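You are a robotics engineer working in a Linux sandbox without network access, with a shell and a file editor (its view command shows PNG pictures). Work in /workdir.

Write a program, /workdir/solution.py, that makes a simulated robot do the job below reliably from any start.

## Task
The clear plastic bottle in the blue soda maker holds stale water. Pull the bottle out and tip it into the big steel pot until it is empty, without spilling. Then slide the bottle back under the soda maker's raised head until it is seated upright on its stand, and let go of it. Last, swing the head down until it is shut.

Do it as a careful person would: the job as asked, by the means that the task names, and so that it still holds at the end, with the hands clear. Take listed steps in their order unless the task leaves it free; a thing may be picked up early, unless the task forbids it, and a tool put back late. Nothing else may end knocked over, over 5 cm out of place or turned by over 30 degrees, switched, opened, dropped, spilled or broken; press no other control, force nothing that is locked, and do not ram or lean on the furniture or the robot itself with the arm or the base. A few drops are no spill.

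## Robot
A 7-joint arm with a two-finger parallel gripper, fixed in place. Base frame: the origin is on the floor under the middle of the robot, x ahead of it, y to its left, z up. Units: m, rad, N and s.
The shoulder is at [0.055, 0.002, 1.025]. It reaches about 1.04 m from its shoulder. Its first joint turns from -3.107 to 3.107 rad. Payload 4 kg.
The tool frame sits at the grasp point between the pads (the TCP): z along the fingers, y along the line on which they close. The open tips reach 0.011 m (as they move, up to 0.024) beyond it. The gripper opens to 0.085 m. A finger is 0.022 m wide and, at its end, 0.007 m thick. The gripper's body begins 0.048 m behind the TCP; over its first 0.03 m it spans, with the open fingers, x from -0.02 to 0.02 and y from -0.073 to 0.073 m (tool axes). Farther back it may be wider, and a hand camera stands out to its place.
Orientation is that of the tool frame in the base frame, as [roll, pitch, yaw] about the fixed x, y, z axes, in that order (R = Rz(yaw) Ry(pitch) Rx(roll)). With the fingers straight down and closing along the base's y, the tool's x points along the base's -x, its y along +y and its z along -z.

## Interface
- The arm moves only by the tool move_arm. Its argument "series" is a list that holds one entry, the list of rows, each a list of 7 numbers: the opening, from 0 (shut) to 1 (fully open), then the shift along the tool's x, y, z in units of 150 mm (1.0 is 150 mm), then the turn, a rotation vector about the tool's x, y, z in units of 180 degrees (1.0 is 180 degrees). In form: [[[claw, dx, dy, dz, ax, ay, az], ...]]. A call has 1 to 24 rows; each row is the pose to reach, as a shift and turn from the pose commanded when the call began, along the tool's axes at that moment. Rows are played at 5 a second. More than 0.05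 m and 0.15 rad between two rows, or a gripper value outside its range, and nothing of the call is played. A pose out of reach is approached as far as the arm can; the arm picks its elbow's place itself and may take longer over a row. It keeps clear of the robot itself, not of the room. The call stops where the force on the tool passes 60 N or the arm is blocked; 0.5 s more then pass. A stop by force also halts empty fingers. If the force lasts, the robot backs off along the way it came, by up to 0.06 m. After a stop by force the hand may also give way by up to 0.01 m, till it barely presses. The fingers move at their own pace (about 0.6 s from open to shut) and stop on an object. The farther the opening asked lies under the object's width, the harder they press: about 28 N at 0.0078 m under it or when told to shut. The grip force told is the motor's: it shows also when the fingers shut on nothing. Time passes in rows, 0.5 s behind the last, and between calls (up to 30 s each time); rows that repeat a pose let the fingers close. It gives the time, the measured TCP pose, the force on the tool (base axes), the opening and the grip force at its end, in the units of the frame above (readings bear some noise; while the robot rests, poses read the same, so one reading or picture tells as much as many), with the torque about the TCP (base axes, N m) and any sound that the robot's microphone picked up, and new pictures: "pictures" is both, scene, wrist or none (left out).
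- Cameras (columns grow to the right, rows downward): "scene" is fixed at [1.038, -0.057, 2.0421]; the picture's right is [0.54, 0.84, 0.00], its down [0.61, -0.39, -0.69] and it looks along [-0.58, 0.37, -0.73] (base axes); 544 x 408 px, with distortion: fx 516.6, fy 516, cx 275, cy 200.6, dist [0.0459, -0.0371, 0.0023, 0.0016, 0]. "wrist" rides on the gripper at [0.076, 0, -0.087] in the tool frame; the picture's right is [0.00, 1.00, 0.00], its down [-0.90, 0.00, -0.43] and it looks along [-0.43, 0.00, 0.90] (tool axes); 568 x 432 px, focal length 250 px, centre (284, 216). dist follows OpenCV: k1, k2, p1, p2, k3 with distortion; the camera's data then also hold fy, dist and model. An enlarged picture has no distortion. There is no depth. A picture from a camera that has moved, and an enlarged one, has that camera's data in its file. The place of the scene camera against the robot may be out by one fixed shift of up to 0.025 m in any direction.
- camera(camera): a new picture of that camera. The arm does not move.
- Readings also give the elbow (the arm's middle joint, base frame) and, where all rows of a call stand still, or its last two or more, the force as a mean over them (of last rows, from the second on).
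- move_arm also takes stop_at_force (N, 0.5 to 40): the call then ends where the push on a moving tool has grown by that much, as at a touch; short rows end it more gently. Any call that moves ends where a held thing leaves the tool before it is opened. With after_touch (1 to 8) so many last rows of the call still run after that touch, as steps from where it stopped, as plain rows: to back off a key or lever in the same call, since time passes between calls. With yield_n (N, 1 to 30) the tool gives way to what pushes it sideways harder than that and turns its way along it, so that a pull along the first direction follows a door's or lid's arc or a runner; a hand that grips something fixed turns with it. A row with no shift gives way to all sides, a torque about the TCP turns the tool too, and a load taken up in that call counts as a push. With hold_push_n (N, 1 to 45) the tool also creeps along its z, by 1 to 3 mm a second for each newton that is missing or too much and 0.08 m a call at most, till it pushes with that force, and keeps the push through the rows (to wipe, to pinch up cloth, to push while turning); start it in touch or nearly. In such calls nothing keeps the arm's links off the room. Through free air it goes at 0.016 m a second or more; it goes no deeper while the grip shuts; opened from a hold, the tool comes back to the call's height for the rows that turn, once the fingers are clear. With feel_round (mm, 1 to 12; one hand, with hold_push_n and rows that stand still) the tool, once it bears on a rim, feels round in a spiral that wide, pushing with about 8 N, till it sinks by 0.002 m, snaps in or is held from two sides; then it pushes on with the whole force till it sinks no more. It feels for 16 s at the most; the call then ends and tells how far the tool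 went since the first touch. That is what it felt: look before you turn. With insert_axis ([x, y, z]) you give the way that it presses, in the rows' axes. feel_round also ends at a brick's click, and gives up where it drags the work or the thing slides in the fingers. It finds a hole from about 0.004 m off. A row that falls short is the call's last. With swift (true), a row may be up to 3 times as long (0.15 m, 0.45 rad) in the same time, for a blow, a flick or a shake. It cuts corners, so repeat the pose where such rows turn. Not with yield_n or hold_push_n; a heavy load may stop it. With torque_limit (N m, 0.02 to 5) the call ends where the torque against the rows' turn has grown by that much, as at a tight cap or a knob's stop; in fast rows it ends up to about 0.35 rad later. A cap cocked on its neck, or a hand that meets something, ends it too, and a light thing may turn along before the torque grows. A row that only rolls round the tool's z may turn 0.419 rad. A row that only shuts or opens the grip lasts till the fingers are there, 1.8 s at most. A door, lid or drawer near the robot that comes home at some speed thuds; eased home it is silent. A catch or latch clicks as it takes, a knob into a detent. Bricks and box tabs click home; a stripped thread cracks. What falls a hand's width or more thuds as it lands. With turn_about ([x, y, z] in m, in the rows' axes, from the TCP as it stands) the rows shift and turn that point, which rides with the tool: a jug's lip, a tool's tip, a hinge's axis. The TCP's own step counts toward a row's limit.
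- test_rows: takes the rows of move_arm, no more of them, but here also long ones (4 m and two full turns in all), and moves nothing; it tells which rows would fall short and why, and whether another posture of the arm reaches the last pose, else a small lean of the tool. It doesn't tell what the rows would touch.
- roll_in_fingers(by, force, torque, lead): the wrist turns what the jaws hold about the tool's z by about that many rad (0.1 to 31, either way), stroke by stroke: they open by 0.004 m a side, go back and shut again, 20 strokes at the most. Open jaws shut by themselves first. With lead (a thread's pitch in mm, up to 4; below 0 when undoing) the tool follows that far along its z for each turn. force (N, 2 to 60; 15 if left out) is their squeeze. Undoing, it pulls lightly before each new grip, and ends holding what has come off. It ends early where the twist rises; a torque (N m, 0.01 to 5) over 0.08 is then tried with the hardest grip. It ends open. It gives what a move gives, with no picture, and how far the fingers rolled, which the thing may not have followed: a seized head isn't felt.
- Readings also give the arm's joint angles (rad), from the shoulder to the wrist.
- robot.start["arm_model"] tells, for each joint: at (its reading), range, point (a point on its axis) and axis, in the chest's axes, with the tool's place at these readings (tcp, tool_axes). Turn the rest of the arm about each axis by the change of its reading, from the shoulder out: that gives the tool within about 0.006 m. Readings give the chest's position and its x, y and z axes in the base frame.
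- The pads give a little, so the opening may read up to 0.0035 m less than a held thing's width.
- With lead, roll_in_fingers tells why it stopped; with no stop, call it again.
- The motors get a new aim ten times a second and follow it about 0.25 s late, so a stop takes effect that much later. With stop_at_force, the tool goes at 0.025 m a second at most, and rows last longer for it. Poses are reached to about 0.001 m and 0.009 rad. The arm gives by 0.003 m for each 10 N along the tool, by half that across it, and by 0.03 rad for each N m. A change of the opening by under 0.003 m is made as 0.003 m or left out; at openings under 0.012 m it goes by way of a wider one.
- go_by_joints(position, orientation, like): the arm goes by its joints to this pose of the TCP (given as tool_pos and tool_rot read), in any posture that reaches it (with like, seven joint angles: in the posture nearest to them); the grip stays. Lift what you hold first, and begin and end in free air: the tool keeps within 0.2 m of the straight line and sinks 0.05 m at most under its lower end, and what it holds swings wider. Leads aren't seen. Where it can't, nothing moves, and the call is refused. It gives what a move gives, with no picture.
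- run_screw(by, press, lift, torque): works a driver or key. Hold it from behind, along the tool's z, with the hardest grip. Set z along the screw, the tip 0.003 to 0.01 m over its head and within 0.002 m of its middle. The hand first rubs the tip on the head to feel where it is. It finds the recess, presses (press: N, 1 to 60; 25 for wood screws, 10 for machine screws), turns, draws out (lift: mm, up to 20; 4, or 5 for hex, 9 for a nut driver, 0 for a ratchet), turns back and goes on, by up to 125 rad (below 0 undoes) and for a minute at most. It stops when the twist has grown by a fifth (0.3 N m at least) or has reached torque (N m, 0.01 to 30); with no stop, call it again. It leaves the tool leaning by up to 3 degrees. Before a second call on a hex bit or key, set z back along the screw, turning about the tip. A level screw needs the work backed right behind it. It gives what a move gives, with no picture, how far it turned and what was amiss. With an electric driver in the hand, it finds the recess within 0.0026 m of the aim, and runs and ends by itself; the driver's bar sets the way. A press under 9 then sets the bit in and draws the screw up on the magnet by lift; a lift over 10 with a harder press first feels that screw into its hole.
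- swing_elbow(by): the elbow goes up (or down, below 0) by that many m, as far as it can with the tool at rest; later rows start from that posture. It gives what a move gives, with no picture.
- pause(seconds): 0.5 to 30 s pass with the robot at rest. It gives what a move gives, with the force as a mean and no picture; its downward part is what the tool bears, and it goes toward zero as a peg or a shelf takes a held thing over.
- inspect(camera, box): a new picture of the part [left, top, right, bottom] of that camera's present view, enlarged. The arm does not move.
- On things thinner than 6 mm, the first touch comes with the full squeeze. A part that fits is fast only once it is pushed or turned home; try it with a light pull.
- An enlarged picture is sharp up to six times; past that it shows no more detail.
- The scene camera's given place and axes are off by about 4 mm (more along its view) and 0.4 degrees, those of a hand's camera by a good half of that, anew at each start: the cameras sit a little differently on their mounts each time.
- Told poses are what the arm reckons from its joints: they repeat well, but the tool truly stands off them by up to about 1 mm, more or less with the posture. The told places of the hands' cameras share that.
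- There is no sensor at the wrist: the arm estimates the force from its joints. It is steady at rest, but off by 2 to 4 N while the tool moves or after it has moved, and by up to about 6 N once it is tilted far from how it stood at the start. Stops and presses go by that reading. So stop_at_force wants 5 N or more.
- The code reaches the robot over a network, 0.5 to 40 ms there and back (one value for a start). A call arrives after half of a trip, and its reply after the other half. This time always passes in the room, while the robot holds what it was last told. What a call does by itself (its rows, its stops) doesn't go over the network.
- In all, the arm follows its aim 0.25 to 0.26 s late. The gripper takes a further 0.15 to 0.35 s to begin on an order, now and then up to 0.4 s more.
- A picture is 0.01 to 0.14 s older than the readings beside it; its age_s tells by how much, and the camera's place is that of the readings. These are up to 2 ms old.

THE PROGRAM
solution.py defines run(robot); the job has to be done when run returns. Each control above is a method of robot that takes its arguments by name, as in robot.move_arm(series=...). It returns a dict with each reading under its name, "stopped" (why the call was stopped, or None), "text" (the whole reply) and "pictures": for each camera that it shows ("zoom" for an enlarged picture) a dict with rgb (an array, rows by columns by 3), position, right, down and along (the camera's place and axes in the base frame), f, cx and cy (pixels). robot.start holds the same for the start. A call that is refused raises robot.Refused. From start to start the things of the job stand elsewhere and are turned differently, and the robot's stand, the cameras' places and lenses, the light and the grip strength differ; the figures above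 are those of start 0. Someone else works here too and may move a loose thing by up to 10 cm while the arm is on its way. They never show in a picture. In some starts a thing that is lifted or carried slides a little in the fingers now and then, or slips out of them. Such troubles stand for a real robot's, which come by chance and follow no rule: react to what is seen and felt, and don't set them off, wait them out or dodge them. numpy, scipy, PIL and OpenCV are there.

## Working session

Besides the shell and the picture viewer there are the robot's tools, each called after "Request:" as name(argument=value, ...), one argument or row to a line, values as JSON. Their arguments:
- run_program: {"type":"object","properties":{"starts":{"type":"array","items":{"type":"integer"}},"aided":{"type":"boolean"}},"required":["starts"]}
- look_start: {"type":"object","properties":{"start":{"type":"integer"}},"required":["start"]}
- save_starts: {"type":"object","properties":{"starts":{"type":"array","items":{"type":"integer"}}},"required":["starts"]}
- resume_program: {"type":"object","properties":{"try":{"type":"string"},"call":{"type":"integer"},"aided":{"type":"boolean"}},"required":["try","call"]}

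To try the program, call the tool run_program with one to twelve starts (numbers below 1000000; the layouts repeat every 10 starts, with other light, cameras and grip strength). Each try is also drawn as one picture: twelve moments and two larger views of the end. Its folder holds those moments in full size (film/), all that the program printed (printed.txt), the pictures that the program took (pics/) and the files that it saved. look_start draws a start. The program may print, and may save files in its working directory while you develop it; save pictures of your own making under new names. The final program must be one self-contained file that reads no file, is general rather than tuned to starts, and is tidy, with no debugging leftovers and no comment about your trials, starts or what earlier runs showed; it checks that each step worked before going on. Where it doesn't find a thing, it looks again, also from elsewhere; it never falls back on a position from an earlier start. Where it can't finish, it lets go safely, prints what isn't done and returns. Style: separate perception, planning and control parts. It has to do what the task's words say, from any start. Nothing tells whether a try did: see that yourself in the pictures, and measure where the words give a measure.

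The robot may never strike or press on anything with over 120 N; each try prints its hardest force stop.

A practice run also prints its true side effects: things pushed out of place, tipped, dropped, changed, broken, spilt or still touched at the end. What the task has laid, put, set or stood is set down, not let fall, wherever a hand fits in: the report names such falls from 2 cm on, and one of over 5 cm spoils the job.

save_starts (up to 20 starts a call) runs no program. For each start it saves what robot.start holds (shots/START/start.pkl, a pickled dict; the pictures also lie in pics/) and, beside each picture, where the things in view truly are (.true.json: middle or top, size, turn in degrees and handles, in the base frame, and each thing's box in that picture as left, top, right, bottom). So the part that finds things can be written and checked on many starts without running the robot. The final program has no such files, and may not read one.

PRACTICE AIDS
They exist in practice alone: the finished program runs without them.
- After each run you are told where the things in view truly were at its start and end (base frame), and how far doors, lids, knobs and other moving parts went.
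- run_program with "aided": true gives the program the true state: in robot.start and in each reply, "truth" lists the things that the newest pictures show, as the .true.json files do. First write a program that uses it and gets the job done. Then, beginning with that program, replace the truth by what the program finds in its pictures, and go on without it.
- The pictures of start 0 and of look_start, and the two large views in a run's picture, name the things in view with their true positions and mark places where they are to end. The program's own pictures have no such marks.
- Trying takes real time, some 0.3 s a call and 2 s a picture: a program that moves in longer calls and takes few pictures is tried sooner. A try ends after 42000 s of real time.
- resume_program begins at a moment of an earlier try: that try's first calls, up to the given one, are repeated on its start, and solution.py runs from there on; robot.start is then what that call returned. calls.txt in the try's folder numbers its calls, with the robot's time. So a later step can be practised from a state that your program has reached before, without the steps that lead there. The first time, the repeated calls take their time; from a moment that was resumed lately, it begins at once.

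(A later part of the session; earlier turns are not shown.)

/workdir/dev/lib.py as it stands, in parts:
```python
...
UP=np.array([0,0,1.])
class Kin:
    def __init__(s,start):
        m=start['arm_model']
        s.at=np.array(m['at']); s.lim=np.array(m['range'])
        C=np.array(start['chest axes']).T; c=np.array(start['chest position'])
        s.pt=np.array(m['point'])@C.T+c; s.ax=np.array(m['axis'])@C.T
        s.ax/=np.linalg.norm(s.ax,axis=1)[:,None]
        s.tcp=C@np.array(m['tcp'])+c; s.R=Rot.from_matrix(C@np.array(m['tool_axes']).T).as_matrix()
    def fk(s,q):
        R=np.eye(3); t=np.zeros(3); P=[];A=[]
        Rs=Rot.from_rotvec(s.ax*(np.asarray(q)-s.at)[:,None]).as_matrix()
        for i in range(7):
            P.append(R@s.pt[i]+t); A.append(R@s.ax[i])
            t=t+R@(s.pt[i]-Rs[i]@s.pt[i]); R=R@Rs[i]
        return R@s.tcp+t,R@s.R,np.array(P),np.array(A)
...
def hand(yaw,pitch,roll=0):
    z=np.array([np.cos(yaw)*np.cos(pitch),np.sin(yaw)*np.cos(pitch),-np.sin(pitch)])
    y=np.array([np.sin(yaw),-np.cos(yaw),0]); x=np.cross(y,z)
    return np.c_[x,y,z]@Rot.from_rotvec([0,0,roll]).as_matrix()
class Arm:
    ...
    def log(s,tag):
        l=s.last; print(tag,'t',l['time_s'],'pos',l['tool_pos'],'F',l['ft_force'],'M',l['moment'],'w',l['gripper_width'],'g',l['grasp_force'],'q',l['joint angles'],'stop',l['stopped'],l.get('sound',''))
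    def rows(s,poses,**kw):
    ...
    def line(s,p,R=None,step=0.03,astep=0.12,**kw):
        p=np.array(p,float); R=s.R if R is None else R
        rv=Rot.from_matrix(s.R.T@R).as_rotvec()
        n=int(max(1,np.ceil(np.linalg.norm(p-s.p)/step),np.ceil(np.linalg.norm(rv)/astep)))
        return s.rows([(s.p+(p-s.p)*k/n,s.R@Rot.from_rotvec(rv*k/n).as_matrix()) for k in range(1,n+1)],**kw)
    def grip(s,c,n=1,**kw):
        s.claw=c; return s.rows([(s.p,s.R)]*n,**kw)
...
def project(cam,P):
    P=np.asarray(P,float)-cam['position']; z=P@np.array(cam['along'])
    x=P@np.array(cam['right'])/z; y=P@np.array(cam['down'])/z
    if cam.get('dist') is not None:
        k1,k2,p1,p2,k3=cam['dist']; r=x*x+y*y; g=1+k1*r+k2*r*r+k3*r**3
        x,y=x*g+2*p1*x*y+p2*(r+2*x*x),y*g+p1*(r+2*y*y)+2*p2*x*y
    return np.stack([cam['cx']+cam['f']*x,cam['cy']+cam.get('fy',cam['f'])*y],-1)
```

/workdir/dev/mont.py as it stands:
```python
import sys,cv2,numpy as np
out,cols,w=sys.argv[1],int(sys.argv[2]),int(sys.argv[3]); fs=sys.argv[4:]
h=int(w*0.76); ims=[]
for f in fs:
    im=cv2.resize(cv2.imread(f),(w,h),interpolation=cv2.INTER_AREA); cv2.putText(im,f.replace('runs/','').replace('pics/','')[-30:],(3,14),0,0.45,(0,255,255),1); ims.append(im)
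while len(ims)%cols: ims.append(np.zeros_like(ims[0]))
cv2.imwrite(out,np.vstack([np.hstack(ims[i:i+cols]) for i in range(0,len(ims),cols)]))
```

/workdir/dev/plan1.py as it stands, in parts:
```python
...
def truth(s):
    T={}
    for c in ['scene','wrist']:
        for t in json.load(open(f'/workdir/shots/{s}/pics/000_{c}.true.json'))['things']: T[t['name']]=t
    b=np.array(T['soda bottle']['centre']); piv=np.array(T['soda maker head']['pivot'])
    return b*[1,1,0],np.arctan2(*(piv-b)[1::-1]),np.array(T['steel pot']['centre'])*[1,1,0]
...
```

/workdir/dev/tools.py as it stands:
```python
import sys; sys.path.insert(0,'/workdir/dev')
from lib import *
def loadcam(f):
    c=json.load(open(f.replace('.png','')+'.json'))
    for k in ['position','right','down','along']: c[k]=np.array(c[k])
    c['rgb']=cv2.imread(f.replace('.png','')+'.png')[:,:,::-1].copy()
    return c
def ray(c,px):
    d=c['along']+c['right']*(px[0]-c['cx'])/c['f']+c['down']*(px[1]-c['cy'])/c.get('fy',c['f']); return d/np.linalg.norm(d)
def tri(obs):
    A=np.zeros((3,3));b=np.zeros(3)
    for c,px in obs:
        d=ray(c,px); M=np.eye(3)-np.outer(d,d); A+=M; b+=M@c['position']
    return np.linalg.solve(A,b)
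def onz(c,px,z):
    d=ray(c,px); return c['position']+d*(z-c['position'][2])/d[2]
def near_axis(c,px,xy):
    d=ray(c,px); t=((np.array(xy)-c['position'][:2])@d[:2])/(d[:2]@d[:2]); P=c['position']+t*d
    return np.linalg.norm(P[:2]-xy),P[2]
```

View /workdir/dev/all.png

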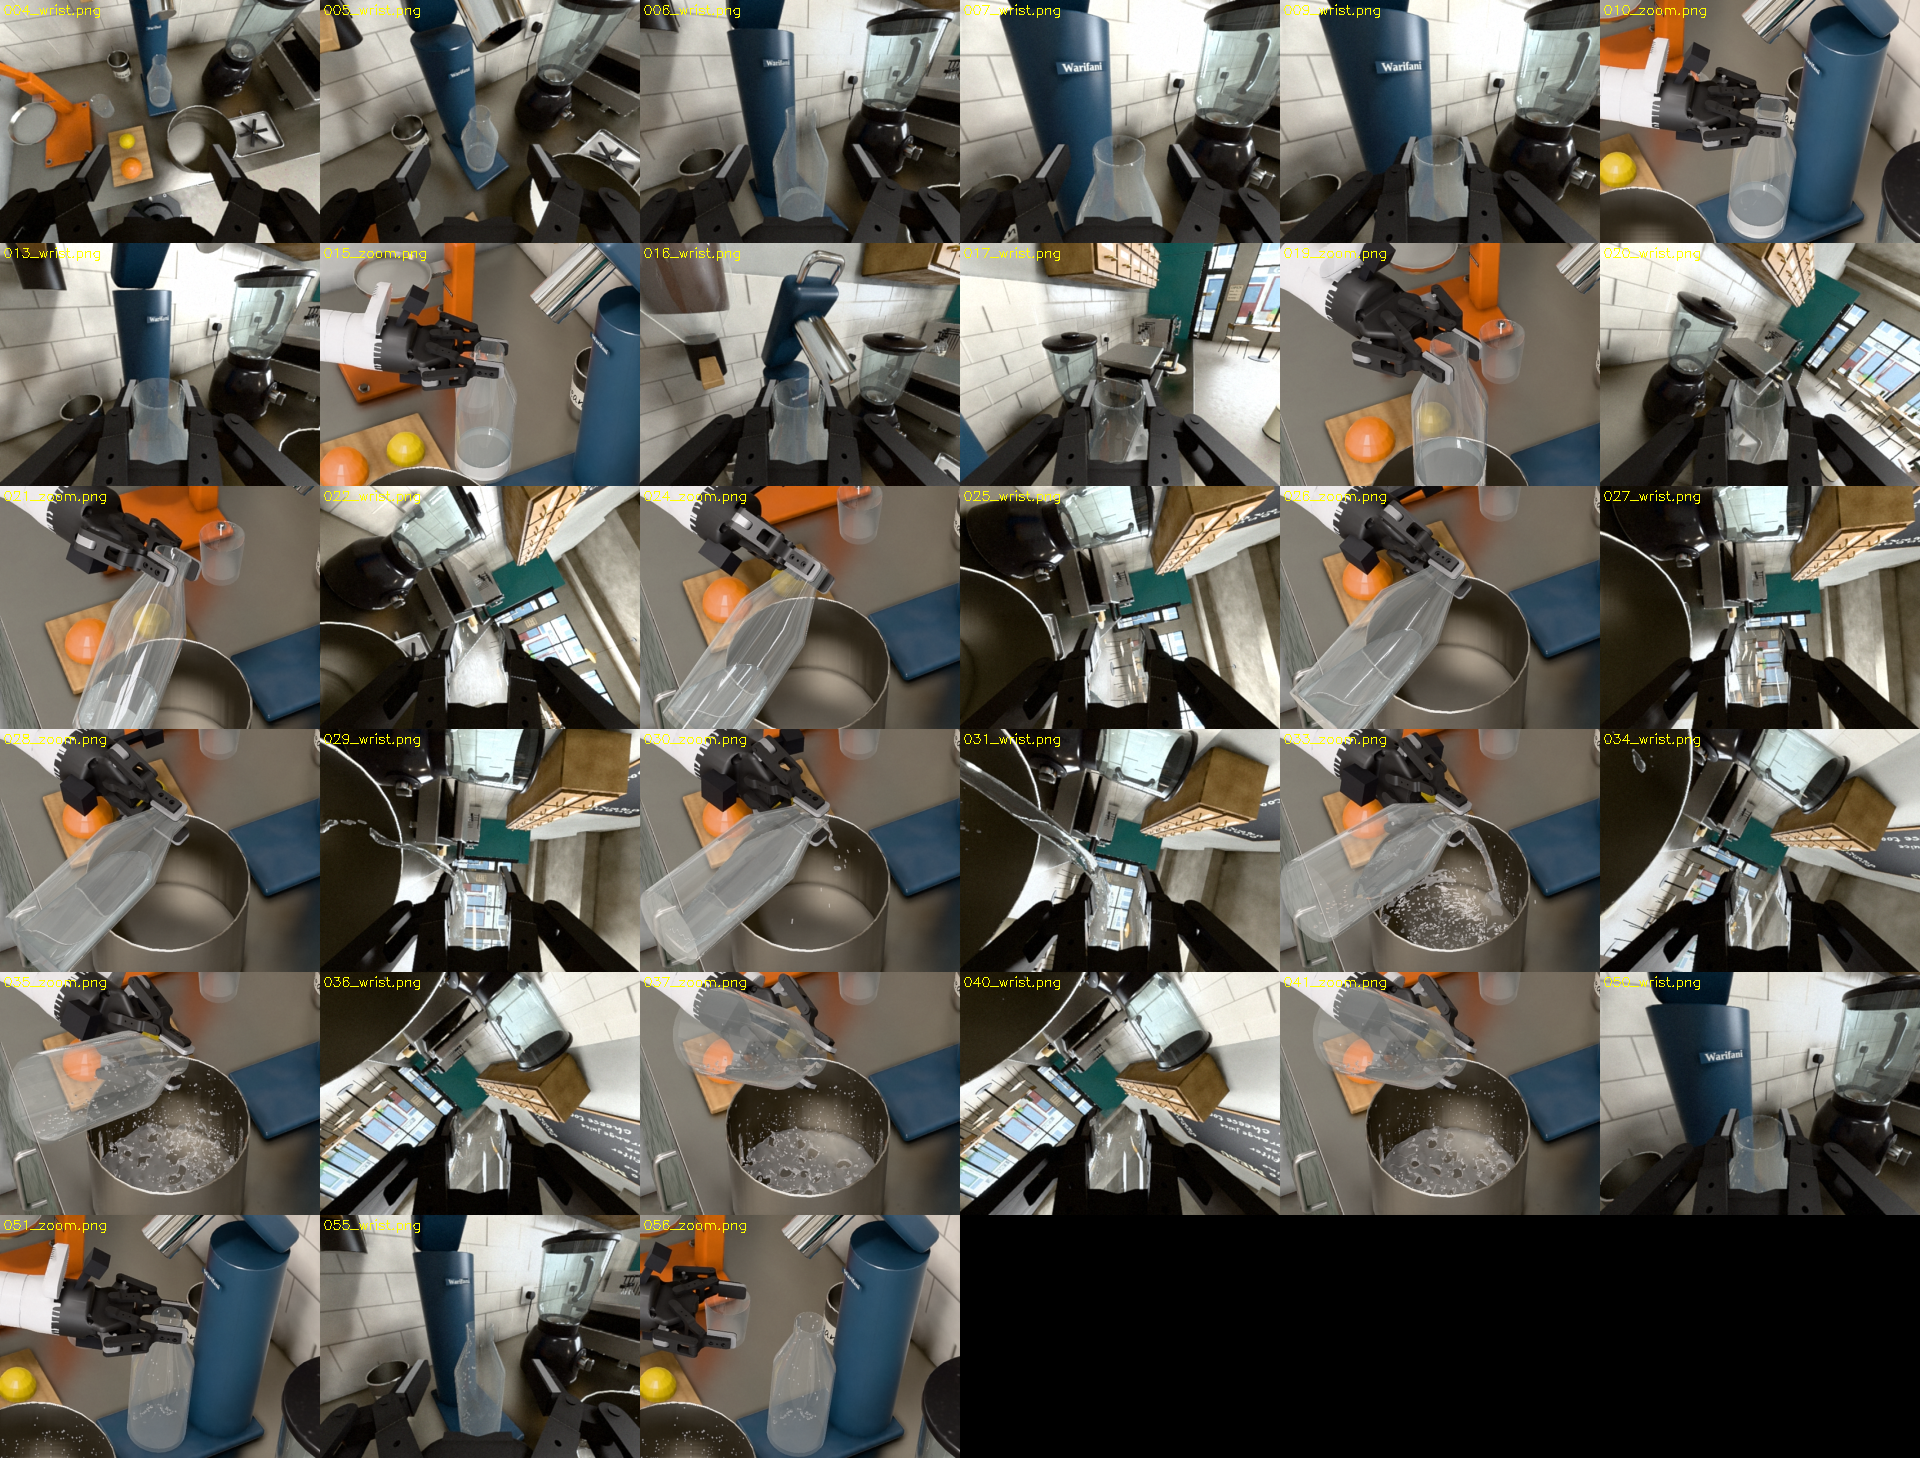

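```bash
cd /workdir/runs/003_start9; python3 /workdir/dev/mont.py /workdir/dev/all.png 3 568 pics/004_wrist.png pics/009_wrist.png pics/050_wrist.png pics/015_zoom.png pics/031_wrist.png pics/033_zoom.png
```

```text
(no output)
```

View /workdir/dev/all.png

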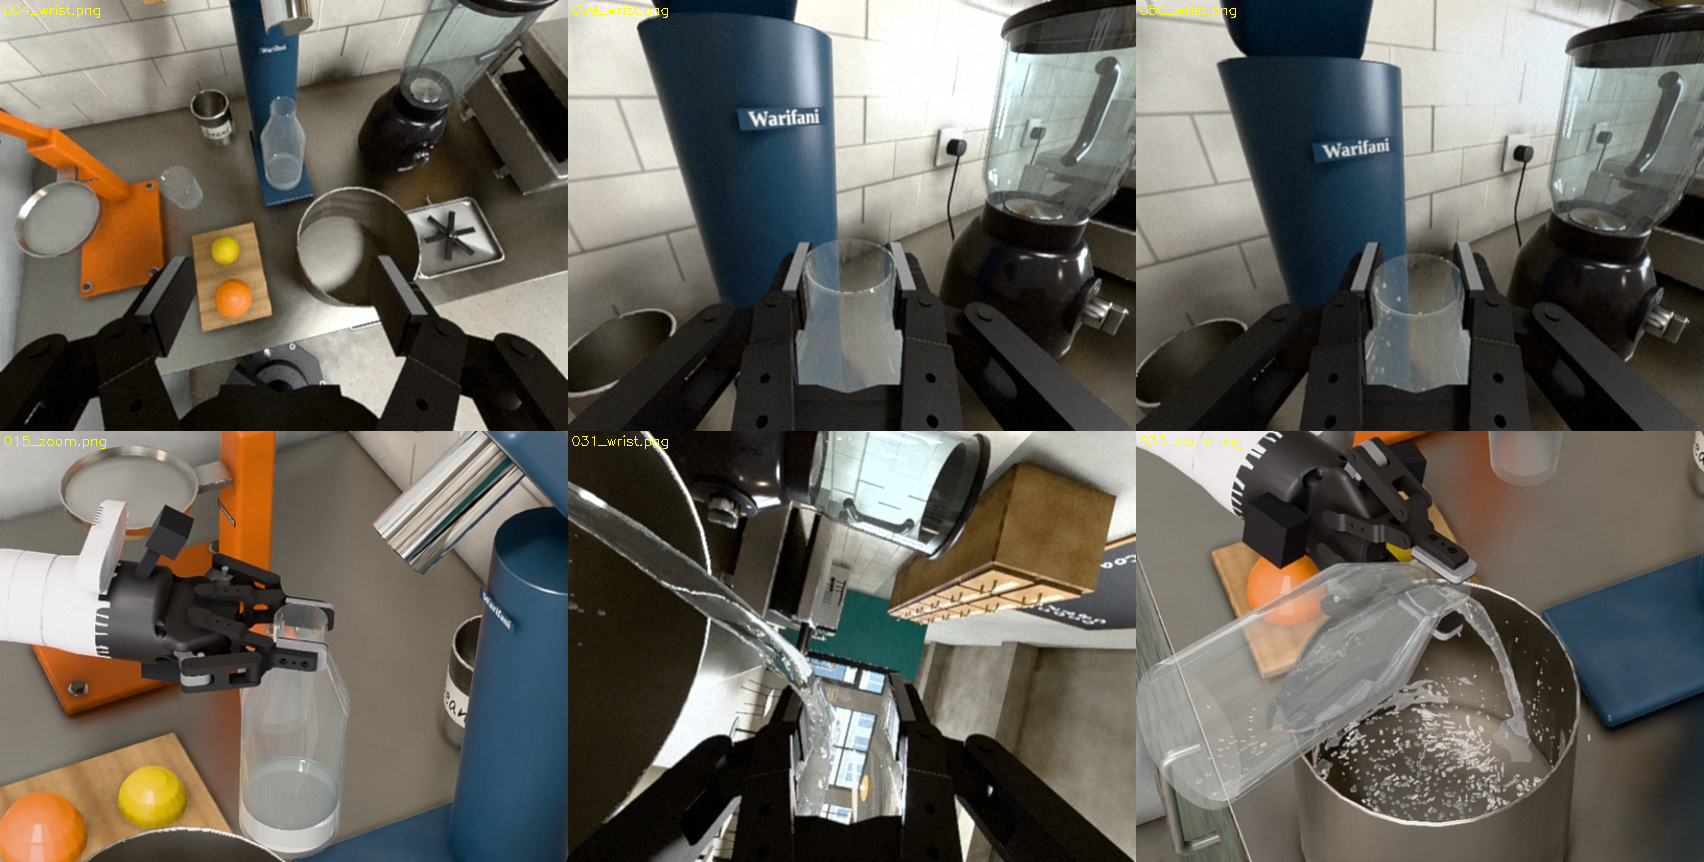

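```bash
cd /workdir; cat > dev/e3.py <<'EOF'
def run(robot):
    st=robot.start
    r=robot.camera(camera='scene'); cam=r['pictures']['scene']
    def zoom(P,half=60):
        c=project(cam,P); x0=int(np.clip(c[0]-half,0,543-2*half)); y0=int(np.clip(c[1]-half*.75,0,407-1.5*half))
        r=robot.inspect(camera='scene',box=[x0,y0,x0+2*half,y0+int(1.5*half)])
        for t in r.get('truth',[]):
            if t['name']=='soda maker head': print('    head',t['now'],t['handles'])
    T={t['name']:t for t in r['truth']}
    b=np.array(T['soda bottle']['centre']); piv=np.array(T['soda maker head']['pivot'])
    yaw=np.arctan2(*(piv-b)[1::-1]); u=np.array([np.cos(yaw),np.sin(yaw),0]); v=np.cross(UP,u); o=np.array([b[0],b[1],0])
    A=Arm(robot)
    def bar(a):
        a=np.radians(a+1.45); return piv+0.2077*(-u*np.cos(a)+UP*np.sin(a))
    R=hand(yaw,np.radians(25),-np.pi/2); z=R[:,2]
    A.line(o-u*0.14+v*0.05+UP*1.3,hand(yaw-0.3,0.3)); A.log('up')
    A.line(bar(49.8)-0.08*z,R,pictures='wrist'); A.log('pre')
    A.grip(0.45)
    A.line(bar(49.8)-0.008*z,R,step=0.01,pictures='wrist'); A.log('at'); zoom(A.p)
    A.grip(0,2,pictures='wrist'); A.log('grip'); zoom(A.p)
    prev=49.8
    for a in [45,35,25,15,8,4,2,1,0,-1,-2]:
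        A.rows([(bar(x)-0.008*z,R) for x in np.linspace(prev,a,6)[1:]]+[(bar(a)-0.008*z,R)]*2); prev=a; A.log('a %d'%a)
        print([l for l in A.last['text'].split('\n') if 'sound' in l or 'click' in l or 'heard' in l], [k for k in A.last if k not in st])
        zoom(A.p)
    robot.camera(camera='wrist')
    A.line(bar(0)-0.008*z); A.grip(0.45,2); A.line(A.p-0.08*z,pictures='wrist'); A.log('back'); zoom(A.p)
EOF
cat dev/lib.py dev/e3.py > solution.py
```

```text
(no output)
```

Request:
resume_program(
  try="003_start9",
  call=45,
  aided=true,
)

```text
start 9: the program ran to its end; ended at 102 s after 35 calls; force stops 0; side effects: none; picture: runs/004_start9/film.png
truly, at the start (base frame, m): soda bottle middle [0.603, 0.344, 1.025], turned 45.0 degrees; steel pot middle [0.499, 0.135, 0.975], turned 11.0 degrees; soda maker head middle [0.647, 0.388, 1.313], turned to 49.8 degrees (shut 0.0, open 50.0); jug rinser star middle [0.665, -0.042, 0.923], slid to -0.0 (shut 0.0, open 0.007); orange half middle [0.311, 0.283, 0.926]; citrus board middle [0.346, 0.318, 0.906], turned -45.0 degrees; lemon half middle [0.382, 0.354, 0.923]; blender speed dial middle [0.762, 0.097, 0.985], turned to 0.0 degrees (shut 0.0, open 120.0)
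truly, at the end (base frame, m): soda bottle middle [0.603, 0.344, 1.025], turned 46.0 degrees; steel pot middle [0.499, 0.135, 0.975], turned 11.0 degrees; soda maker stand top [0.603, 0.344, 0.915], turned 45.0 degrees; soda maker head middle [0.627, 0.368, 1.237], turned to -0.0 degrees (shut 0.0, open 50.0); soda maker gas button middle [0.603, 0.344, 1.273], slid to -0.0 (shut 0.0, open 0.003); bean dispenser lever middle [0.577, 0.506, 1.271], turned to -0.0 degrees (shut 0.0, open 40.0); blender lid middle [0.827, 0.163, 1.262], turned -45.0 degrees; soda maker middle [0.633, 0.374, 1.065], turned -45.0 degrees; blender jug middle [0.845, 0.145, 1.153], turned -45.0 degrees; lemon half middle [0.382, 0.354, 0.923]; citrus press lever middle [0.31, 0.593, 1.287], turned to 70.0 degrees (shut 0.0, open 70.0); orange half middle [0.311, 0.283, 0.926]; citrus board middle [0.346, 0.318, 0.906], turned -45.0 degrees; blender speed dial middle [0.762, 0.097, 0.985], turned to 0.0 degrees (shut 0.0, open 120.0)
truly, parts that move: soda maker head turns from 0 (shut) to 50 (open) degrees: 49.8 at the start, -0 to 49.8 on the way, -0 at the end; jug rinser star slides from 0 (shut) to 7 (open) mm: -0 at the start, -0 to -0 on the way, -0 at the end; blender speed dial turns from 0 (shut) to 120 (open) degrees: 0 at the start, 0 to 0 on the way, 0 at the end; soda maker gas button slides from 0 (shut) to 3 (open) mm: -0 at the start, -0 to -0 on the way, -0 at the end; bean dispenser lever turns from 0 (shut) to 40 (open) degrees: -0 at the start, -0 to -0 on the way, -0 at the end; citrus press lever turns from 0 (shut) to 70 (open) degrees: 70 at the start, 70 to 70 on the way, 70 at the end; blender drive turns from 0 (shut) to 180 (open) degrees: -0 at the start,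 -0 to -0 on the way, -0 at the end
0.143, -0.374, 1.157, 2.733, -0.792, -1.086] stop None 
[] ['mean force']
    head 44.9 [[0.593, 0.335, 1.395]]
a 35 t 81.5 pos [0.5709, 0.3124, 1.3708] F [0.9, 1.8, 1.0] M [0.08, 0.04, -0.07] w 0.0097 g 21.4 q [0.007, 0.07, -0.374, 1.325, 2.594, -0.733, -0.944] stop None 
[] ['mean force']
    head 34.6 [[0.576, 0.317, 1.367]]
a 25 t 83.4 pos [0.558, 0.2994, 1.3408] F [0.3, 1.4, 2.1] M [0.01, 0.1, -0.25] w 0.0097 g 21.5 q [-0.033, 0.016, -0.361, 1.477, 2.454, -0.677, -0.792] stop None 
[] ['mean force']
    head 24.8 [[0.563, 0.304, 1.337]]
a 15 t 85.3 pos [0.5486, 0.29, 1.3067] F [0.3, 0.4, 1.4] M [-0.06, -0.09, 0.04] w 0.0097 g 21.5 q [-0.051, -0.017, -0.346, 1.614, 2.314, -0.623, -0.63] stop None 
[] ['mean force']
    head 14.7 [[0.554, 0.295, 1.303]]
a 8 t 87.3 pos [0.5448, 0.286, 1.2822] F [2.1, -0.1, 0.9] M [0.18, -0.01, 0.12] w 0.0097 g 21.6 q [-0.052, -0.026, -0.337, 1.7, 2.217, -0.579, -0.511] stop None 
[] ['mean force']
    head 7.8 [[0.55, 0.291, 1.278]]
a 4 t 89.2 pos [0.5433, 0.2847, 1.2677] F [1.5, 0.4, 2.8] M [-0.06, 0.11, 0.0] w 0.0097 g 21.9 q [-0.052, -0.026, -0.333, 1.747, 2.154, -0.553, -0.435] stop None 
[] ['mean force']
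    head 3.7 [[0.549, 0.29, 1.263]]
a 2 t 91.1 pos [0.5431, 0.2843, 1.2612] F [0.7, 0.7, 2.4] M [-0.14, -0.25, -0.06] w 0.0097 g 21.6 q [-0.051, -0.023, -0.332, 1.766, 2.126, -0.541, -0.4] stop None 
[] ['mean force']
    head 1.9 [[0.548, 0.289, 1.257]]
a 1 t 93.1 pos [0.543, 0.284, 1.2573] F [0.5, 0.3, 2.5] M [-0.14, -0.14, 0.02] w 0.0097 g 21.2 q [-0.049, -0.023, -0.332, 1.778, 2.108, -0.534, -0.379] stop None 
[] ['mean force']
    head 0.8 [[0.548, 0.289, 1.253]]
a 0 t 95.0 pos [0.5429, 0.2842, 1.2542] F [1.1, 0.9, 3.6] M [-0.19, -0.14, 0.03] w 0.0097 g 21.6 q [-0.049, -0.021, -0.332, 1.785, 2.096, -0.529, -0.365] stop None 
[] ['mean force']
    head -0.0 [[0.548, 0.289, 1.25]]
a -1 t 96.9 pos [0.5429, 0.2842, 1.2542] F [1.3, 1.1, 9.0] M [-0.14, 0.01, 0.09] w 0.0097 g 21.8 q [-0.049, -0.021, -0.33, 1.789, 2.082, -0.529, -0.351] stop None 
[] ['mean force']
    head -0.0 [[0.548, 0.289, 1.25]]
a -2 t 98.9 pos [0.5429, 0.2842, 1.2541] F [3.7, 2.1, 12.8] M [-0.13, 0.04, 0.23] w 0.0097 g 21.8 q [-0.049, -0.021, -0.328, 1.796, 2.065, -0.525, -0.332] stop None 
[] ['mean force']
    head -0.0 [[0.548, 0.289, 1.25]]
back t 102.2 pos [0.4914, 0.2328, 1.2868] F [1.1, 2.0, 0.2] M [0.07, -0.12, -0.03] w 0.0384 g 0.0 q [-0.127, -0.187, -0.209, 1.819, 2.098, -0.777, -0.386] stop None 
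    head -0.0 [[0.548, 0.289, 1.25]]
```

```bash
cd /workdir/runs/004_start9; head -7 printed.txt | cut -c1-220; F=($(ls pics/*.png | grep -v 000_)); echo ${F[@]}; python3 /workdir/dev/mont.py /workdir/dev/all.png 4 400 ${F[@]:0:5} ${F[@]: -3}
```

```text
up t 68.8 pos [0.4675, 0.2798, 1.2992] F [0.2, -0.1, 1.1] M [0.13, 0.2, -0.01] w 0.0851 g 0.1 q [-0.349, -0.384, -0.689, 1.946, 2.204, -0.297, -2.409] stop None 
pre t 72.6 pos [0.5514, 0.2921, 1.4398] F [-0.2, 0.7, 0.3] M [0.2, 0.0, -0.2] w 0.0851 g 0.1 q [-0.012, 0.059, -0.354, 1.105, 2.656, -0.955, -1.056] stop None 
at t 76.0 pos [0.5969, 0.3389, 1.4104] F [0.5, 1.3, 0.6] M [0.03, 0.06, -0.17] w 0.0384 g 0.0 q [0.119, 0.183, -0.368, 1.068, 2.805, -0.829, -1.145] stop None 
    head 49.8 [[0.603, 0.344, 1.407]]
grip t 77.6 pos [0.597, 0.3388, 1.4101] F [0.7, 1.4, 0.7] M [0.0, 0.1, -0.1] w 0.0101 g 21.6 q [0.119, 0.183, -0.368, 1.07, 2.805, -0.827, -1.15] stop None 
    head 49.6 [[0.602, 0.344, 1.407]]
a 45 t 79.5 pos [0.588, 0.3296, 1.3992] F [1.8, 1.2, 3.7] M [0.18, 0.27, 0.11] w 0.0097 g 22.0 q [0.075, 0.143, -0.374, 1.157, 2.733, -0.792, -1.086] stop None 
pics/056_wrist.png pics/057_scene.png pics/059_wrist.png pics/062_wrist.png pics/063_zoom.png pics/064_wrist.png pics/065_zoom.png pics/068_zoom.png pics/070_zoom.png pics/072_zoom.png pics/075_zoom.png pics/077_zoom.png pics/079_zoom.png pics/082_zoom.png pics/084_zoom.png pics/086_zoom.png pics/089_zoom.png pics/091_zoom.png pics/092_wrist.png pics/095_wrist.png pics/097_zoom.png
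```

View /workdir/dev/all.png

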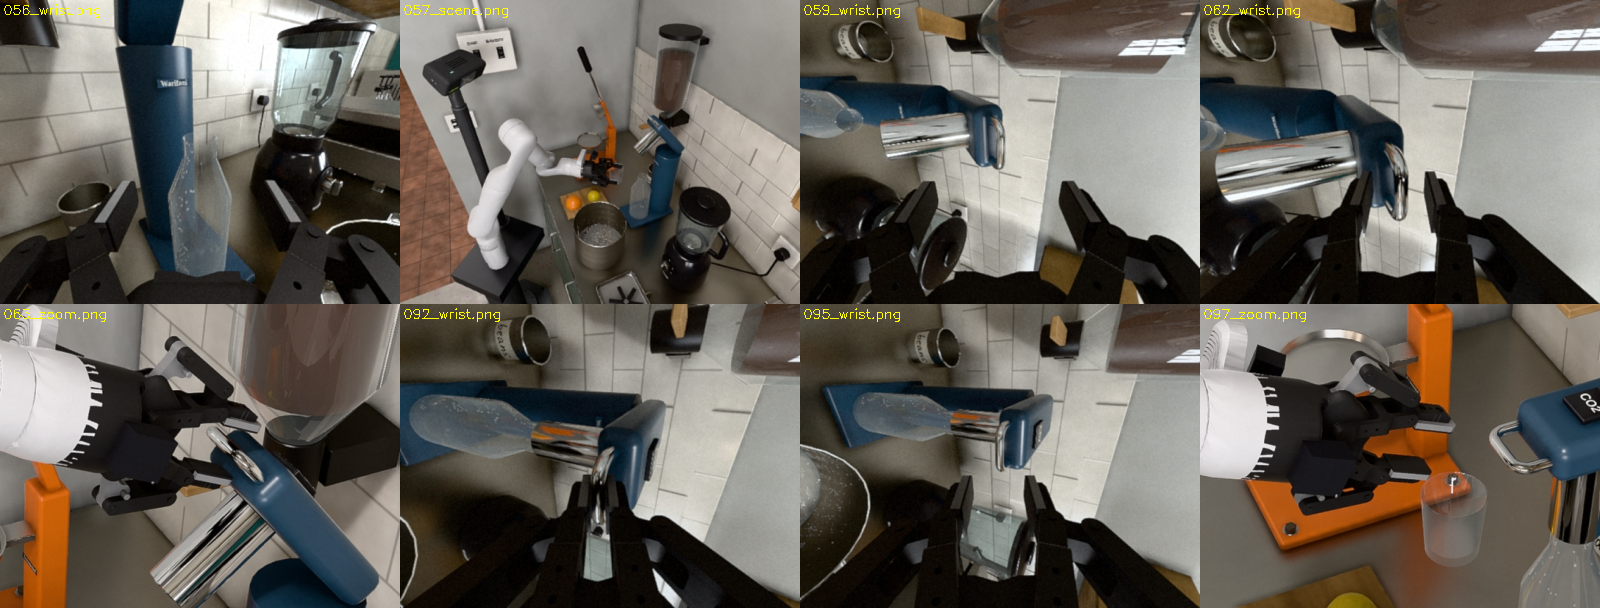

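```bash
cd /workdir; mkdir -p src; cat > src/00_head.py <<'EOF'
"""Empty the soda maker's bottle into the steel pot, seat it again and shut the head.

The bottle's body is as wide as the gripper opens, so it is held by its neck with a
level hand and tipped by rolling the wrist: its weight then bears on the pads' faces
and not on their friction.
"""
import itertools
from dataclasses import dataclass, replace

import cv2
import numpy as np
from scipy.optimize import least_squares
from scipy.spatial.transform import Rotation

# ======================================================================================
# Shapes of the things, and geometry helpers
# ======================================================================================

DEG = np.pi / 180
UP = np.array([0.0, 0.0, 1.0])

# The soda maker's frame: origin in the middle of the bottle's stand, x toward the column.
PLATE_X, PLATE_HALF_WIDTH, PLATE_THICKNESS = (-0.07, 0.155), 0.06, 0.015
COLUMN_X, COLUMN_RADIUS, COLUMN_HEIGHT = 0.102, 0.048, 0.315
HINGE = np.array([0.13, 0.0, 0.33])
HEAD_RAISED = 50 * DEG
# The head's parts, from the hinge, when it is shut.
HEAD_MIDDLE, HEAD_HALF_SIZE = np.array([-0.0775, 0.0, 0.005]), np.array([0.0975, 0.04, 0.02])
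SLEEVE_TOP, SLEEVE_RADIUS, SLEEVE_LENGTH = np.array([-0.13, 0.0, -0.015]), 0.023, 0.09
HANDLE, HANDLE_THICKNESS = np.array([-0.2076, 0.0, 0.005]), 0.012

BOTTLE_HEIGHT, BODY_HEIGHT, NECK_LENGTH = 0.22, 0.14, 0.025
BODY_RADIUS, NECK_RADIUS = 0.042, 0.02
POT_RADIUS, POT_HEIGHT = 0.1, 0.15


def turn(axis, angle):
    return Rotation.from_euler(axis, angle).as_matrix()


def unit(vectors):
    return vectors / np.maximum(np.linalg.norm(vectors, axis=-1, keepdims=True), 1e-9)


def heading(angle):
    """The level unit vector(s) at this angle from the x axis."""
    return np.stack([np.cos(angle), np.sin(angle), np.zeros_like(angle)], axis=-1)


def ring(count):
    return heading(np.arange(count) * 2 * np.pi / count)


def grid(*axes):
    return np.stack(np.meshgrid(*axes, indexing="ij"), axis=-1).reshape(-1, len(axes))


@dataclass(frozen=True)
class Pose:
    place: np.ndarray
    axes: np.ndarray

    def to_base(self, points):
        return np.asarray(points) @ self.axes.T + self.place

    def to_local(self, points):
        return (np.asarray(points) - self.place) @ self.axes

    def shifted(self, shift):
        return Pose(self.place + shift, self.axes)

    def backed(self, distance):
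        return self.shifted(-distance * self.axes[:, 2])

    def turn_to(self, other):
        return Rotation.from_matrix(self.axes.T @ other.axes).as_rotvec()

    def toward(self, other, part):
        swing = Rotation.from_rotvec(part * self.turn_to(other)).as_matrix()
        return Pose(self.place + part * (other.place - self.place), self.axes @ swing)


@dataclass(frozen=True)
class SodaMaker:
    seat: np.ndarray
    yaw: float
    head_angle: float = HEAD_RAISED

    @property
    def frame(self):
        return Pose(self.seat, turn("z", self.yaw))

    @property
    def head_frame(self):
        return Pose(self.frame.to_base(HINGE), self.frame.axes @ turn("y", self.head_angle))

    @property
    def counter_z(self):
        return self.seat[2] - PLATE_THICKNESS


class Trouble(Exception):
    """A step could not be done."""


EOF
cat > src/20_plan.py <<'EOF'
# ======================================================================================
# Planning
# ======================================================================================

GRIP_HEIGHT = BOTTLE_HEIGHT - 0.012   # of the TCP over the bottle's foot
HOVER = 0.015                         # of the foot over the stand, sliding out and in
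TILT_DRY, TILT_EMPTY = 60 * DEG, 140 * DEG
POUR_HEIGHT = 0.105                   # of the TCP over the rim: the rolled hand needs this room
STREAM_THROW = 0.04                   # the water lands about this far ahead of the TCP

# Balls (x, y, z, radius) in the tool frame that cover the hand and the held bottle.
HAND_BALLS = np.array(
    [[x, side * y, z, r] for side in (-1, 1) for x, y, z, r in
     [(0, 0.035, 0.005, 0.02), (0, 0.045, -0.035, 0.022), (0, 0.048, -0.068, 0.027),
      (0.055, 0.028, -0.155, 0.024)]]
    + [[0.08, 0, -0.098, 0.027], [-0.045, 0, -0.09, 0.03], [0, 0, -0.085, 0.043],
       [0, 0, -0.13, 0.047], [0, 0, -0.18, 0.048], [0, 0, -0.24, 0.052], [0, 0, -0.31, 0.055]])
BOTTLE_BALLS = np.array(
    [[-0.04, 0, 0, 0.033]] + [[-x, 0, 0, 0.044] for x in (0.075, 0.105, 0.135, 0.165)]
    + [[-GRIP_HEIGHT + 0.008, 0.033 * y, 0.033 * z, 0.013] for y, z, _ in ring(8)])


def hand_pose(place, yaw, pitch=0.0, roll=0.0):
    """Fingers along `yaw`, dipped by `pitch`; at no roll the camera is on top."""
    level = np.array([[0.0, 0.0, 1.0], [0.0, -1.0, 0.0], [1.0, 0.0, 0.0]])
    return Pose(np.asarray(place, float), turn("z", yaw) @ turn("y", pitch) @ level @ turn("z", roll))


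def between(start, waypoints, step, turn_step):
    """Poses along the straight legs through the waypoints, at most a step apart."""
    poses = []
    for a, b in zip([start, *waypoints], waypoints):
        length = max(np.linalg.norm(b.place - a.place) / step, np.linalg.norm(a.turn_to(b)) / turn_step)
        count = max(1, int(np.ceil(length)))
        poses += [a.toward(b, (k + 1) / count) for k in range(count)]
    return poses


def gap_of(excess):
    """Signed distance to a solid, from how far points exceed each of its bounds."""
    return np.linalg.norm(np.maximum(excess, 0), axis=-1) + np.minimum(excess.max(axis=-1), 0)


def cylinder_gap(points, top, radius, length):
    offset = points - top
    return gap_of(np.stack([np.linalg.norm(offset[..., :2], axis=-1) - radius,
                            np.abs(offset[..., 2] + length / 2) - length / 2], axis=-1))


def clearance(poses, balls, maker, pot):
    """The least gap between the balls, carried through the poses, and the soda maker or the pot."""
    points = np.array([pose.to_base(balls[:, :3]) for pose in poses])
    at_head = maker.head_frame.to_local(points)
    column_top = maker.frame.to_base([COLUMN_X, 0, COLUMN_HEIGHT])
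    gaps = [cylinder_gap(points, pot, POT_RADIUS, POT_HEIGHT),
            cylinder_gap(points, column_top, COLUMN_RADIUS - 0.015, COLUMN_HEIGHT),
            cylinder_gap(at_head, SLEEVE_TOP, SLEEVE_RADIUS, SLEEVE_LENGTH),
            gap_of(np.abs(at_head - HEAD_MIDDLE) - HEAD_HALF_SIZE),
            gap_of(np.abs(at_head - HANDLE) - [0.01, 0.035, 0.01])]
    return float((np.min(gaps, axis=0) - balls[:, 3]).min())


class ArmModel:
    """Closed-form joint angles of the arm with its elbow straight up."""

    def __init__(self, start):
        model = start["arm_model"]
        shoulder, elbow, wrist = np.array(model["point"])[[1, 3, 5]]
        self.shoulder = shoulder @ np.array(start["chest axes"]) + start["chest position"]
        self.upper = np.linalg.norm(elbow - shoulder)
        self.fore = np.linalg.norm(wrist - elbow)
        self.hand = np.linalg.norm(model["tcp"] - wrist)
        self.low, self.high = np.array(model["range"]).T

    def bearing(self, point):
        return float(np.arctan2(point[1] - self.shoulder[1], point[0] - self.shoulder[0]))

    def joints(self, pose):
        wrist = pose.backed(self.hand).place
        reach = np.linalg.norm(wrist - self.shoulder)
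        bend = np.arccos(np.clip((reach**2 - self.upper**2 - self.fore**2) / (2 * self.upper * self.fore), -1, 1))
        lean = (np.arccos((wrist[2] - self.shoulder[2]) / reach)
                - np.arctan2(self.fore * np.sin(bend), self.upper + self.fore * np.cos(bend)))
        swing = self.bearing(wrist)
        rest = (turn("z", swing) @ turn("y", lean + bend)).T @ pose.axes
        return np.array([swing, lean, 0.0, bend, -np.arctan2(rest[1, 2], rest[0, 2]),
                         np.arccos(np.clip(rest[2, 2], -1, 1)), np.arctan2(rest[2, 1], rest[2, 0])])

    def ease(self, poses):
        """How far (rad) the joints stay from their limits and from a straight wrist."""
        angles = np.unwrap([self.joints(pose) for pose in poses], axis=0)
        return float(min((angles - self.low).min(), (self.high - angles).min(), angles[:, 5].min()))


def survey_pose(arm, bearing):
    """High and close to the robot, looking down on the counter."""
    return hand_pose(arm.shoulder + 0.33 * heading(bearing) + 0.3 * UP, bearing, 45 * DEG)


def look_pose(foot, yaw):
    """Looking down at a bottle from a hand's length away."""
    return hand_pose(foot - 0.15 * heading(yaw) + 0.32 * UP, yaw, 35 * DEG)


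@dataclass(frozen=True)
class Fetch:
    """A way to a bottle standing at `foot`, and out with it; backward it sets a bottle there."""
    foot: np.ndarray
    yaw: float
    pull: np.ndarray
    carry_z: float

    @property
    def grip(self):
        return hand_pose(self.foot + GRIP_HEIGHT * UP, self.yaw)

    @property
    def ready(self):
        return self.grip.backed(0.085).shifted(0.01 * UP)

    @property
    def way_in(self):
        return [look_pose(self.foot, self.yaw), self.ready]

    @property
    def way_out(self):
        hover = self.grip.shifted(HOVER * UP)
        out = hover.shifted(self.pull + HOVER * UP)
        return [hover, out, out.shifted((self.carry_z - out.place[2]) * UP)]


@dataclass(frozen=True)
class Pour:
    """Tipping the bottle over the pot; its foot stays above the rim at every tilt."""
    pot: np.ndarray
    yaw: float

    def at(self, tilt):
        foot_drop = GRIP_HEIGHT * np.cos(tilt) + BODY_RADIUS * np.sin(tilt)
        place = (self.pot - STREAM_THROW * heading(self.yaw + np.pi / 2)
                 + max(POUR_HEIGHT, foot_drop + 0.035) * UP)
        return hand_pose(place, self.yaw, roll=-tilt)

    def sweep(self, first, last):
        count = int(np.ceil(abs(last - first) / (20 * DEG))) + 1
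        return [self.at(tilt) for tilt in np.linspace(first, last, count)]


def ranked(rated):
    """The options that clear the things, best first, from (option, clearance, ease, cost)."""
    merits = [(min(gap, 0.03) / 0.03 + min(ease, 0.35) / 0.35 - cost, option)
              for option, gap, ease, cost in rated if gap > 0.004 and ease > -0.25]
    return [option for _, option in sorted(merits, key=lambda merit: -merit[0])]


def plan_fetches(arm, maker, pot, foot):
    rated = []
    pulls = [(-0.06, 0.07), (-0.09, 0.04), (-0.03, 0.09), (-0.11, 0.0), (-0.07, -0.06), (-0.03, 0.0)]
    for slant, (rank, pull) in itertools.product(np.arange(-45, 26, 5) * DEG, enumerate(pulls)):
        fetch = Fetch(foot, maker.yaw + slant, maker.frame.axes @ [*pull, 0], pot[2] + GRIP_HEIGHT + 0.035)
        empty = between(fetch.way_in[0], [*fetch.way_in, fetch.grip], 0.04, 0.3)
        laden = between(fetch.grip, fetch.way_out, 0.03, 0.3)
        gap = min(clearance(empty + laden, HAND_BALLS, maker, pot), clearance(laden, BOTTLE_BALLS, maker, pot))
        rated.append((fetch, gap, arm.ease(empty + laden), 0.4 * abs(slant + 25 * DEG) + 0.03 * rank))
    return ranked(rated)


def plan_pours(arm, maker, pot, start):
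    rated = []
    for slant in np.arange(-95, 21, 5) * DEG:
        pour = Pour(pot, maker.yaw + slant)
        poses = between(start, pour.sweep(0, TILT_EMPTY), 0.03, 0.4)
        gap = clearance(poses, np.vstack([HAND_BALLS, BOTTLE_BALLS]), maker, pot)
        rated.append((pour, gap, arm.ease(poses), 0.1 * abs(slant)))
    return ranked(rated)


@dataclass(frozen=True)
class Swing:
    """Holding the bar of the head's handle, which turns between the pads as the head swings."""
    maker: SodaMaker
    pitch: float
    roll: float

    def at(self, angle):
        bar = replace(self.maker, head_angle=angle).head_frame.to_base(HANDLE)
        pitch = self.pitch + 0.2 * (HEAD_RAISED - angle)
        return hand_pose(bar, self.maker.yaw, pitch, self.roll).backed(0.009)

    def arc(self, first, last):
        count = int(np.ceil(abs(last - first) / (5 * DEG))) + 1
        return [self.at(angle) for angle in np.linspace(first, last, count)]

    def ready(self, angle):
        return self.at(angle).backed(0.07)


def plan_swings(arm, maker, pot, start):
    rated = []
    for pitch, roll in itertools.product(np.arange(10, 46, 5) * DEG, (-np.pi / 2, np.pi / 2)):
        swing = Swing(maker, pitch, roll)
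        approach = between(start, [swing.ready(maker.head_angle)], 0.03, 0.3)
        poses = approach + swing.arc(maker.head_angle, 0) + [swing.ready(0)]
        rated.append((swing, clearance(approach, HAND_BALLS, maker, pot), arm.ease(poses),
                      abs(pitch - 28 * DEG) + 0.01 * roll))
    return ranked(rated)


EOF
cat > dev/t_plan.py <<'EOF'
import sys,time; sys.path.insert(0,'/workdir/dev')
from plan1 import truth,pickle,Kin
exec(open('/workdir/src/00_head.py').read()+open('/workdir/src/20_plan.py').read())
np.set_printoptions(precision=2,suppress=True)
for s in range(10):
    st=pickle.load(open(f'/workdir/shots/{s}/start.pkl','rb')); arm=ArmModel(st); K=Kin(st)
    o,yaw,pot=truth(s); maker=SodaMaker(o+0.915*UP,yaw); pot=pot+1.05*UP
    t=time.time()
    f=plan_fetches(arm,maker,pot,maker.seat)[0]; p=plan_pours(arm,maker,pot,f.way_out[-1])[0]
    sv=survey_pose(arm,arm.bearing(maker.seat)); w=plan_swings(arm,maker,pot,sv)[0]
    empty = between(f.way_in[0], [*f.way_in, f.grip], 0.04, 0.3); laden = between(f.grip, f.way_out, 0.03, 0.3); pp=between(f.way_out[-1], p.sweep(0, TILT_EMPTY), 0.03, 0.4)
    print(s,'slant',round((f.yaw-yaw)/DEG),f.pull@maker.frame.axes,'ease %.2f gaps %.3f %.3f'%(arm.ease(empty+laden),clearance(empty+laden,HAND_BALLS,maker,pot),clearance(laden,BOTTLE_BALLS,maker,pot)),'| pour',round((p.yaw-yaw)/DEG),'ease %.2f gaps %.3f %.3f'%(arm.ease(pp),clearance(pp,HAND_BALLS,maker,pot),clearance(pp,BOTTLE_BALLS,maker,pot)),'| swing',round(w.pitch/DEG),round(w.roll/DEG),'%.2f'%arm.ease(w.arc(HEAD_RAISED,0)),'fkerr %.4f'%np.linalg.norm(K.fk(arm.joints(p.at(2)))[0]-p.at(2).place),'%.3f'%abs(K.fk(arm.joints(p.at(2)))[1]-p.at(2).axes).max(),'%.1fs'%(time.time()-t))
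EOF
python3 dev/t_plan.py
```

```text
0 slant -35 [-0.09  0.04  0.  ] ease 0.41 gaps 0.029 0.024 | pour -80 ease 0.37 gaps 0.017 0.030 | swing 30 -90 0.48 fkerr 0.0044 0.000 0.3s
1 slant -25 [-0.09  0.04  0.  ] ease 0.51 gaps 0.020 0.020 | pour -30 ease 0.12 gaps 0.017 0.030 | swing 30 -90 0.93 fkerr 0.0053 0.000 0.3s
2 slant -30 [-0.09  0.04  0.  ] ease 0.39 gaps 0.032 0.025 | pour -35 ease -0.05 gaps 0.017 0.030 | swing 30 -90 0.81 fkerr 0.0067 0.000 0.4s
3 slant -40 [-0.06  0.07  0.  ] ease 0.44 gaps 0.022 0.023 | pour -40 ease 0.23 gaps 0.017 0.029 | swing 30 -90 0.81 fkerr 0.0054 0.000 0.4s
4 slant -45 [-0.06  0.07  0.  ] ease 0.47 gaps 0.024 0.023 | pour -80 ease 0.36 gaps 0.017 0.029 | swing 30 -90 0.83 fkerr 0.0044 0.000 0.4s
5 slant -25 [-0.09  0.04  0.  ] ease 0.46 gaps 0.032 0.025 | pour -25 ease 0.20 gaps 0.017 0.030 | swing 30 -90 0.85 fkerr 0.0042 0.000 0.4s
6 slant -30 [-0.09  0.04  0.  ] ease 0.38 gaps 0.032 0.025 | pour -45 ease 0.04 gaps 0.017 0.030 | swing 30 -90 0.79 fkerr 0.0043 0.000 0.3s
7 slant -45 [-0.06  0.07  0.  ] ease 0.36 gaps 0.024 0.023 | pour -85 ease 0.40 gaps 0.017 0.030 | swing 30 -90 0.65 fkerr 0.0062 0.000 0.3s
8 slant -25 [-0.09  0.04  0.  ] ease 0.38 gaps 0.020 0.020 | pour -15 ease 0.18 gaps 0.017 0.030 | swing 30 -90 0.79 fkerr 0.0061 0.000 0.3s
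9 slant -45 [-0.06  0.07  0.  ] ease 0.45 gaps 0.024 0.023 | pour -80 ease 0.34 gaps 0.017 0.028 | swing 30 -90 0.83 fkerr 0.0044 0.000 0.3s
```

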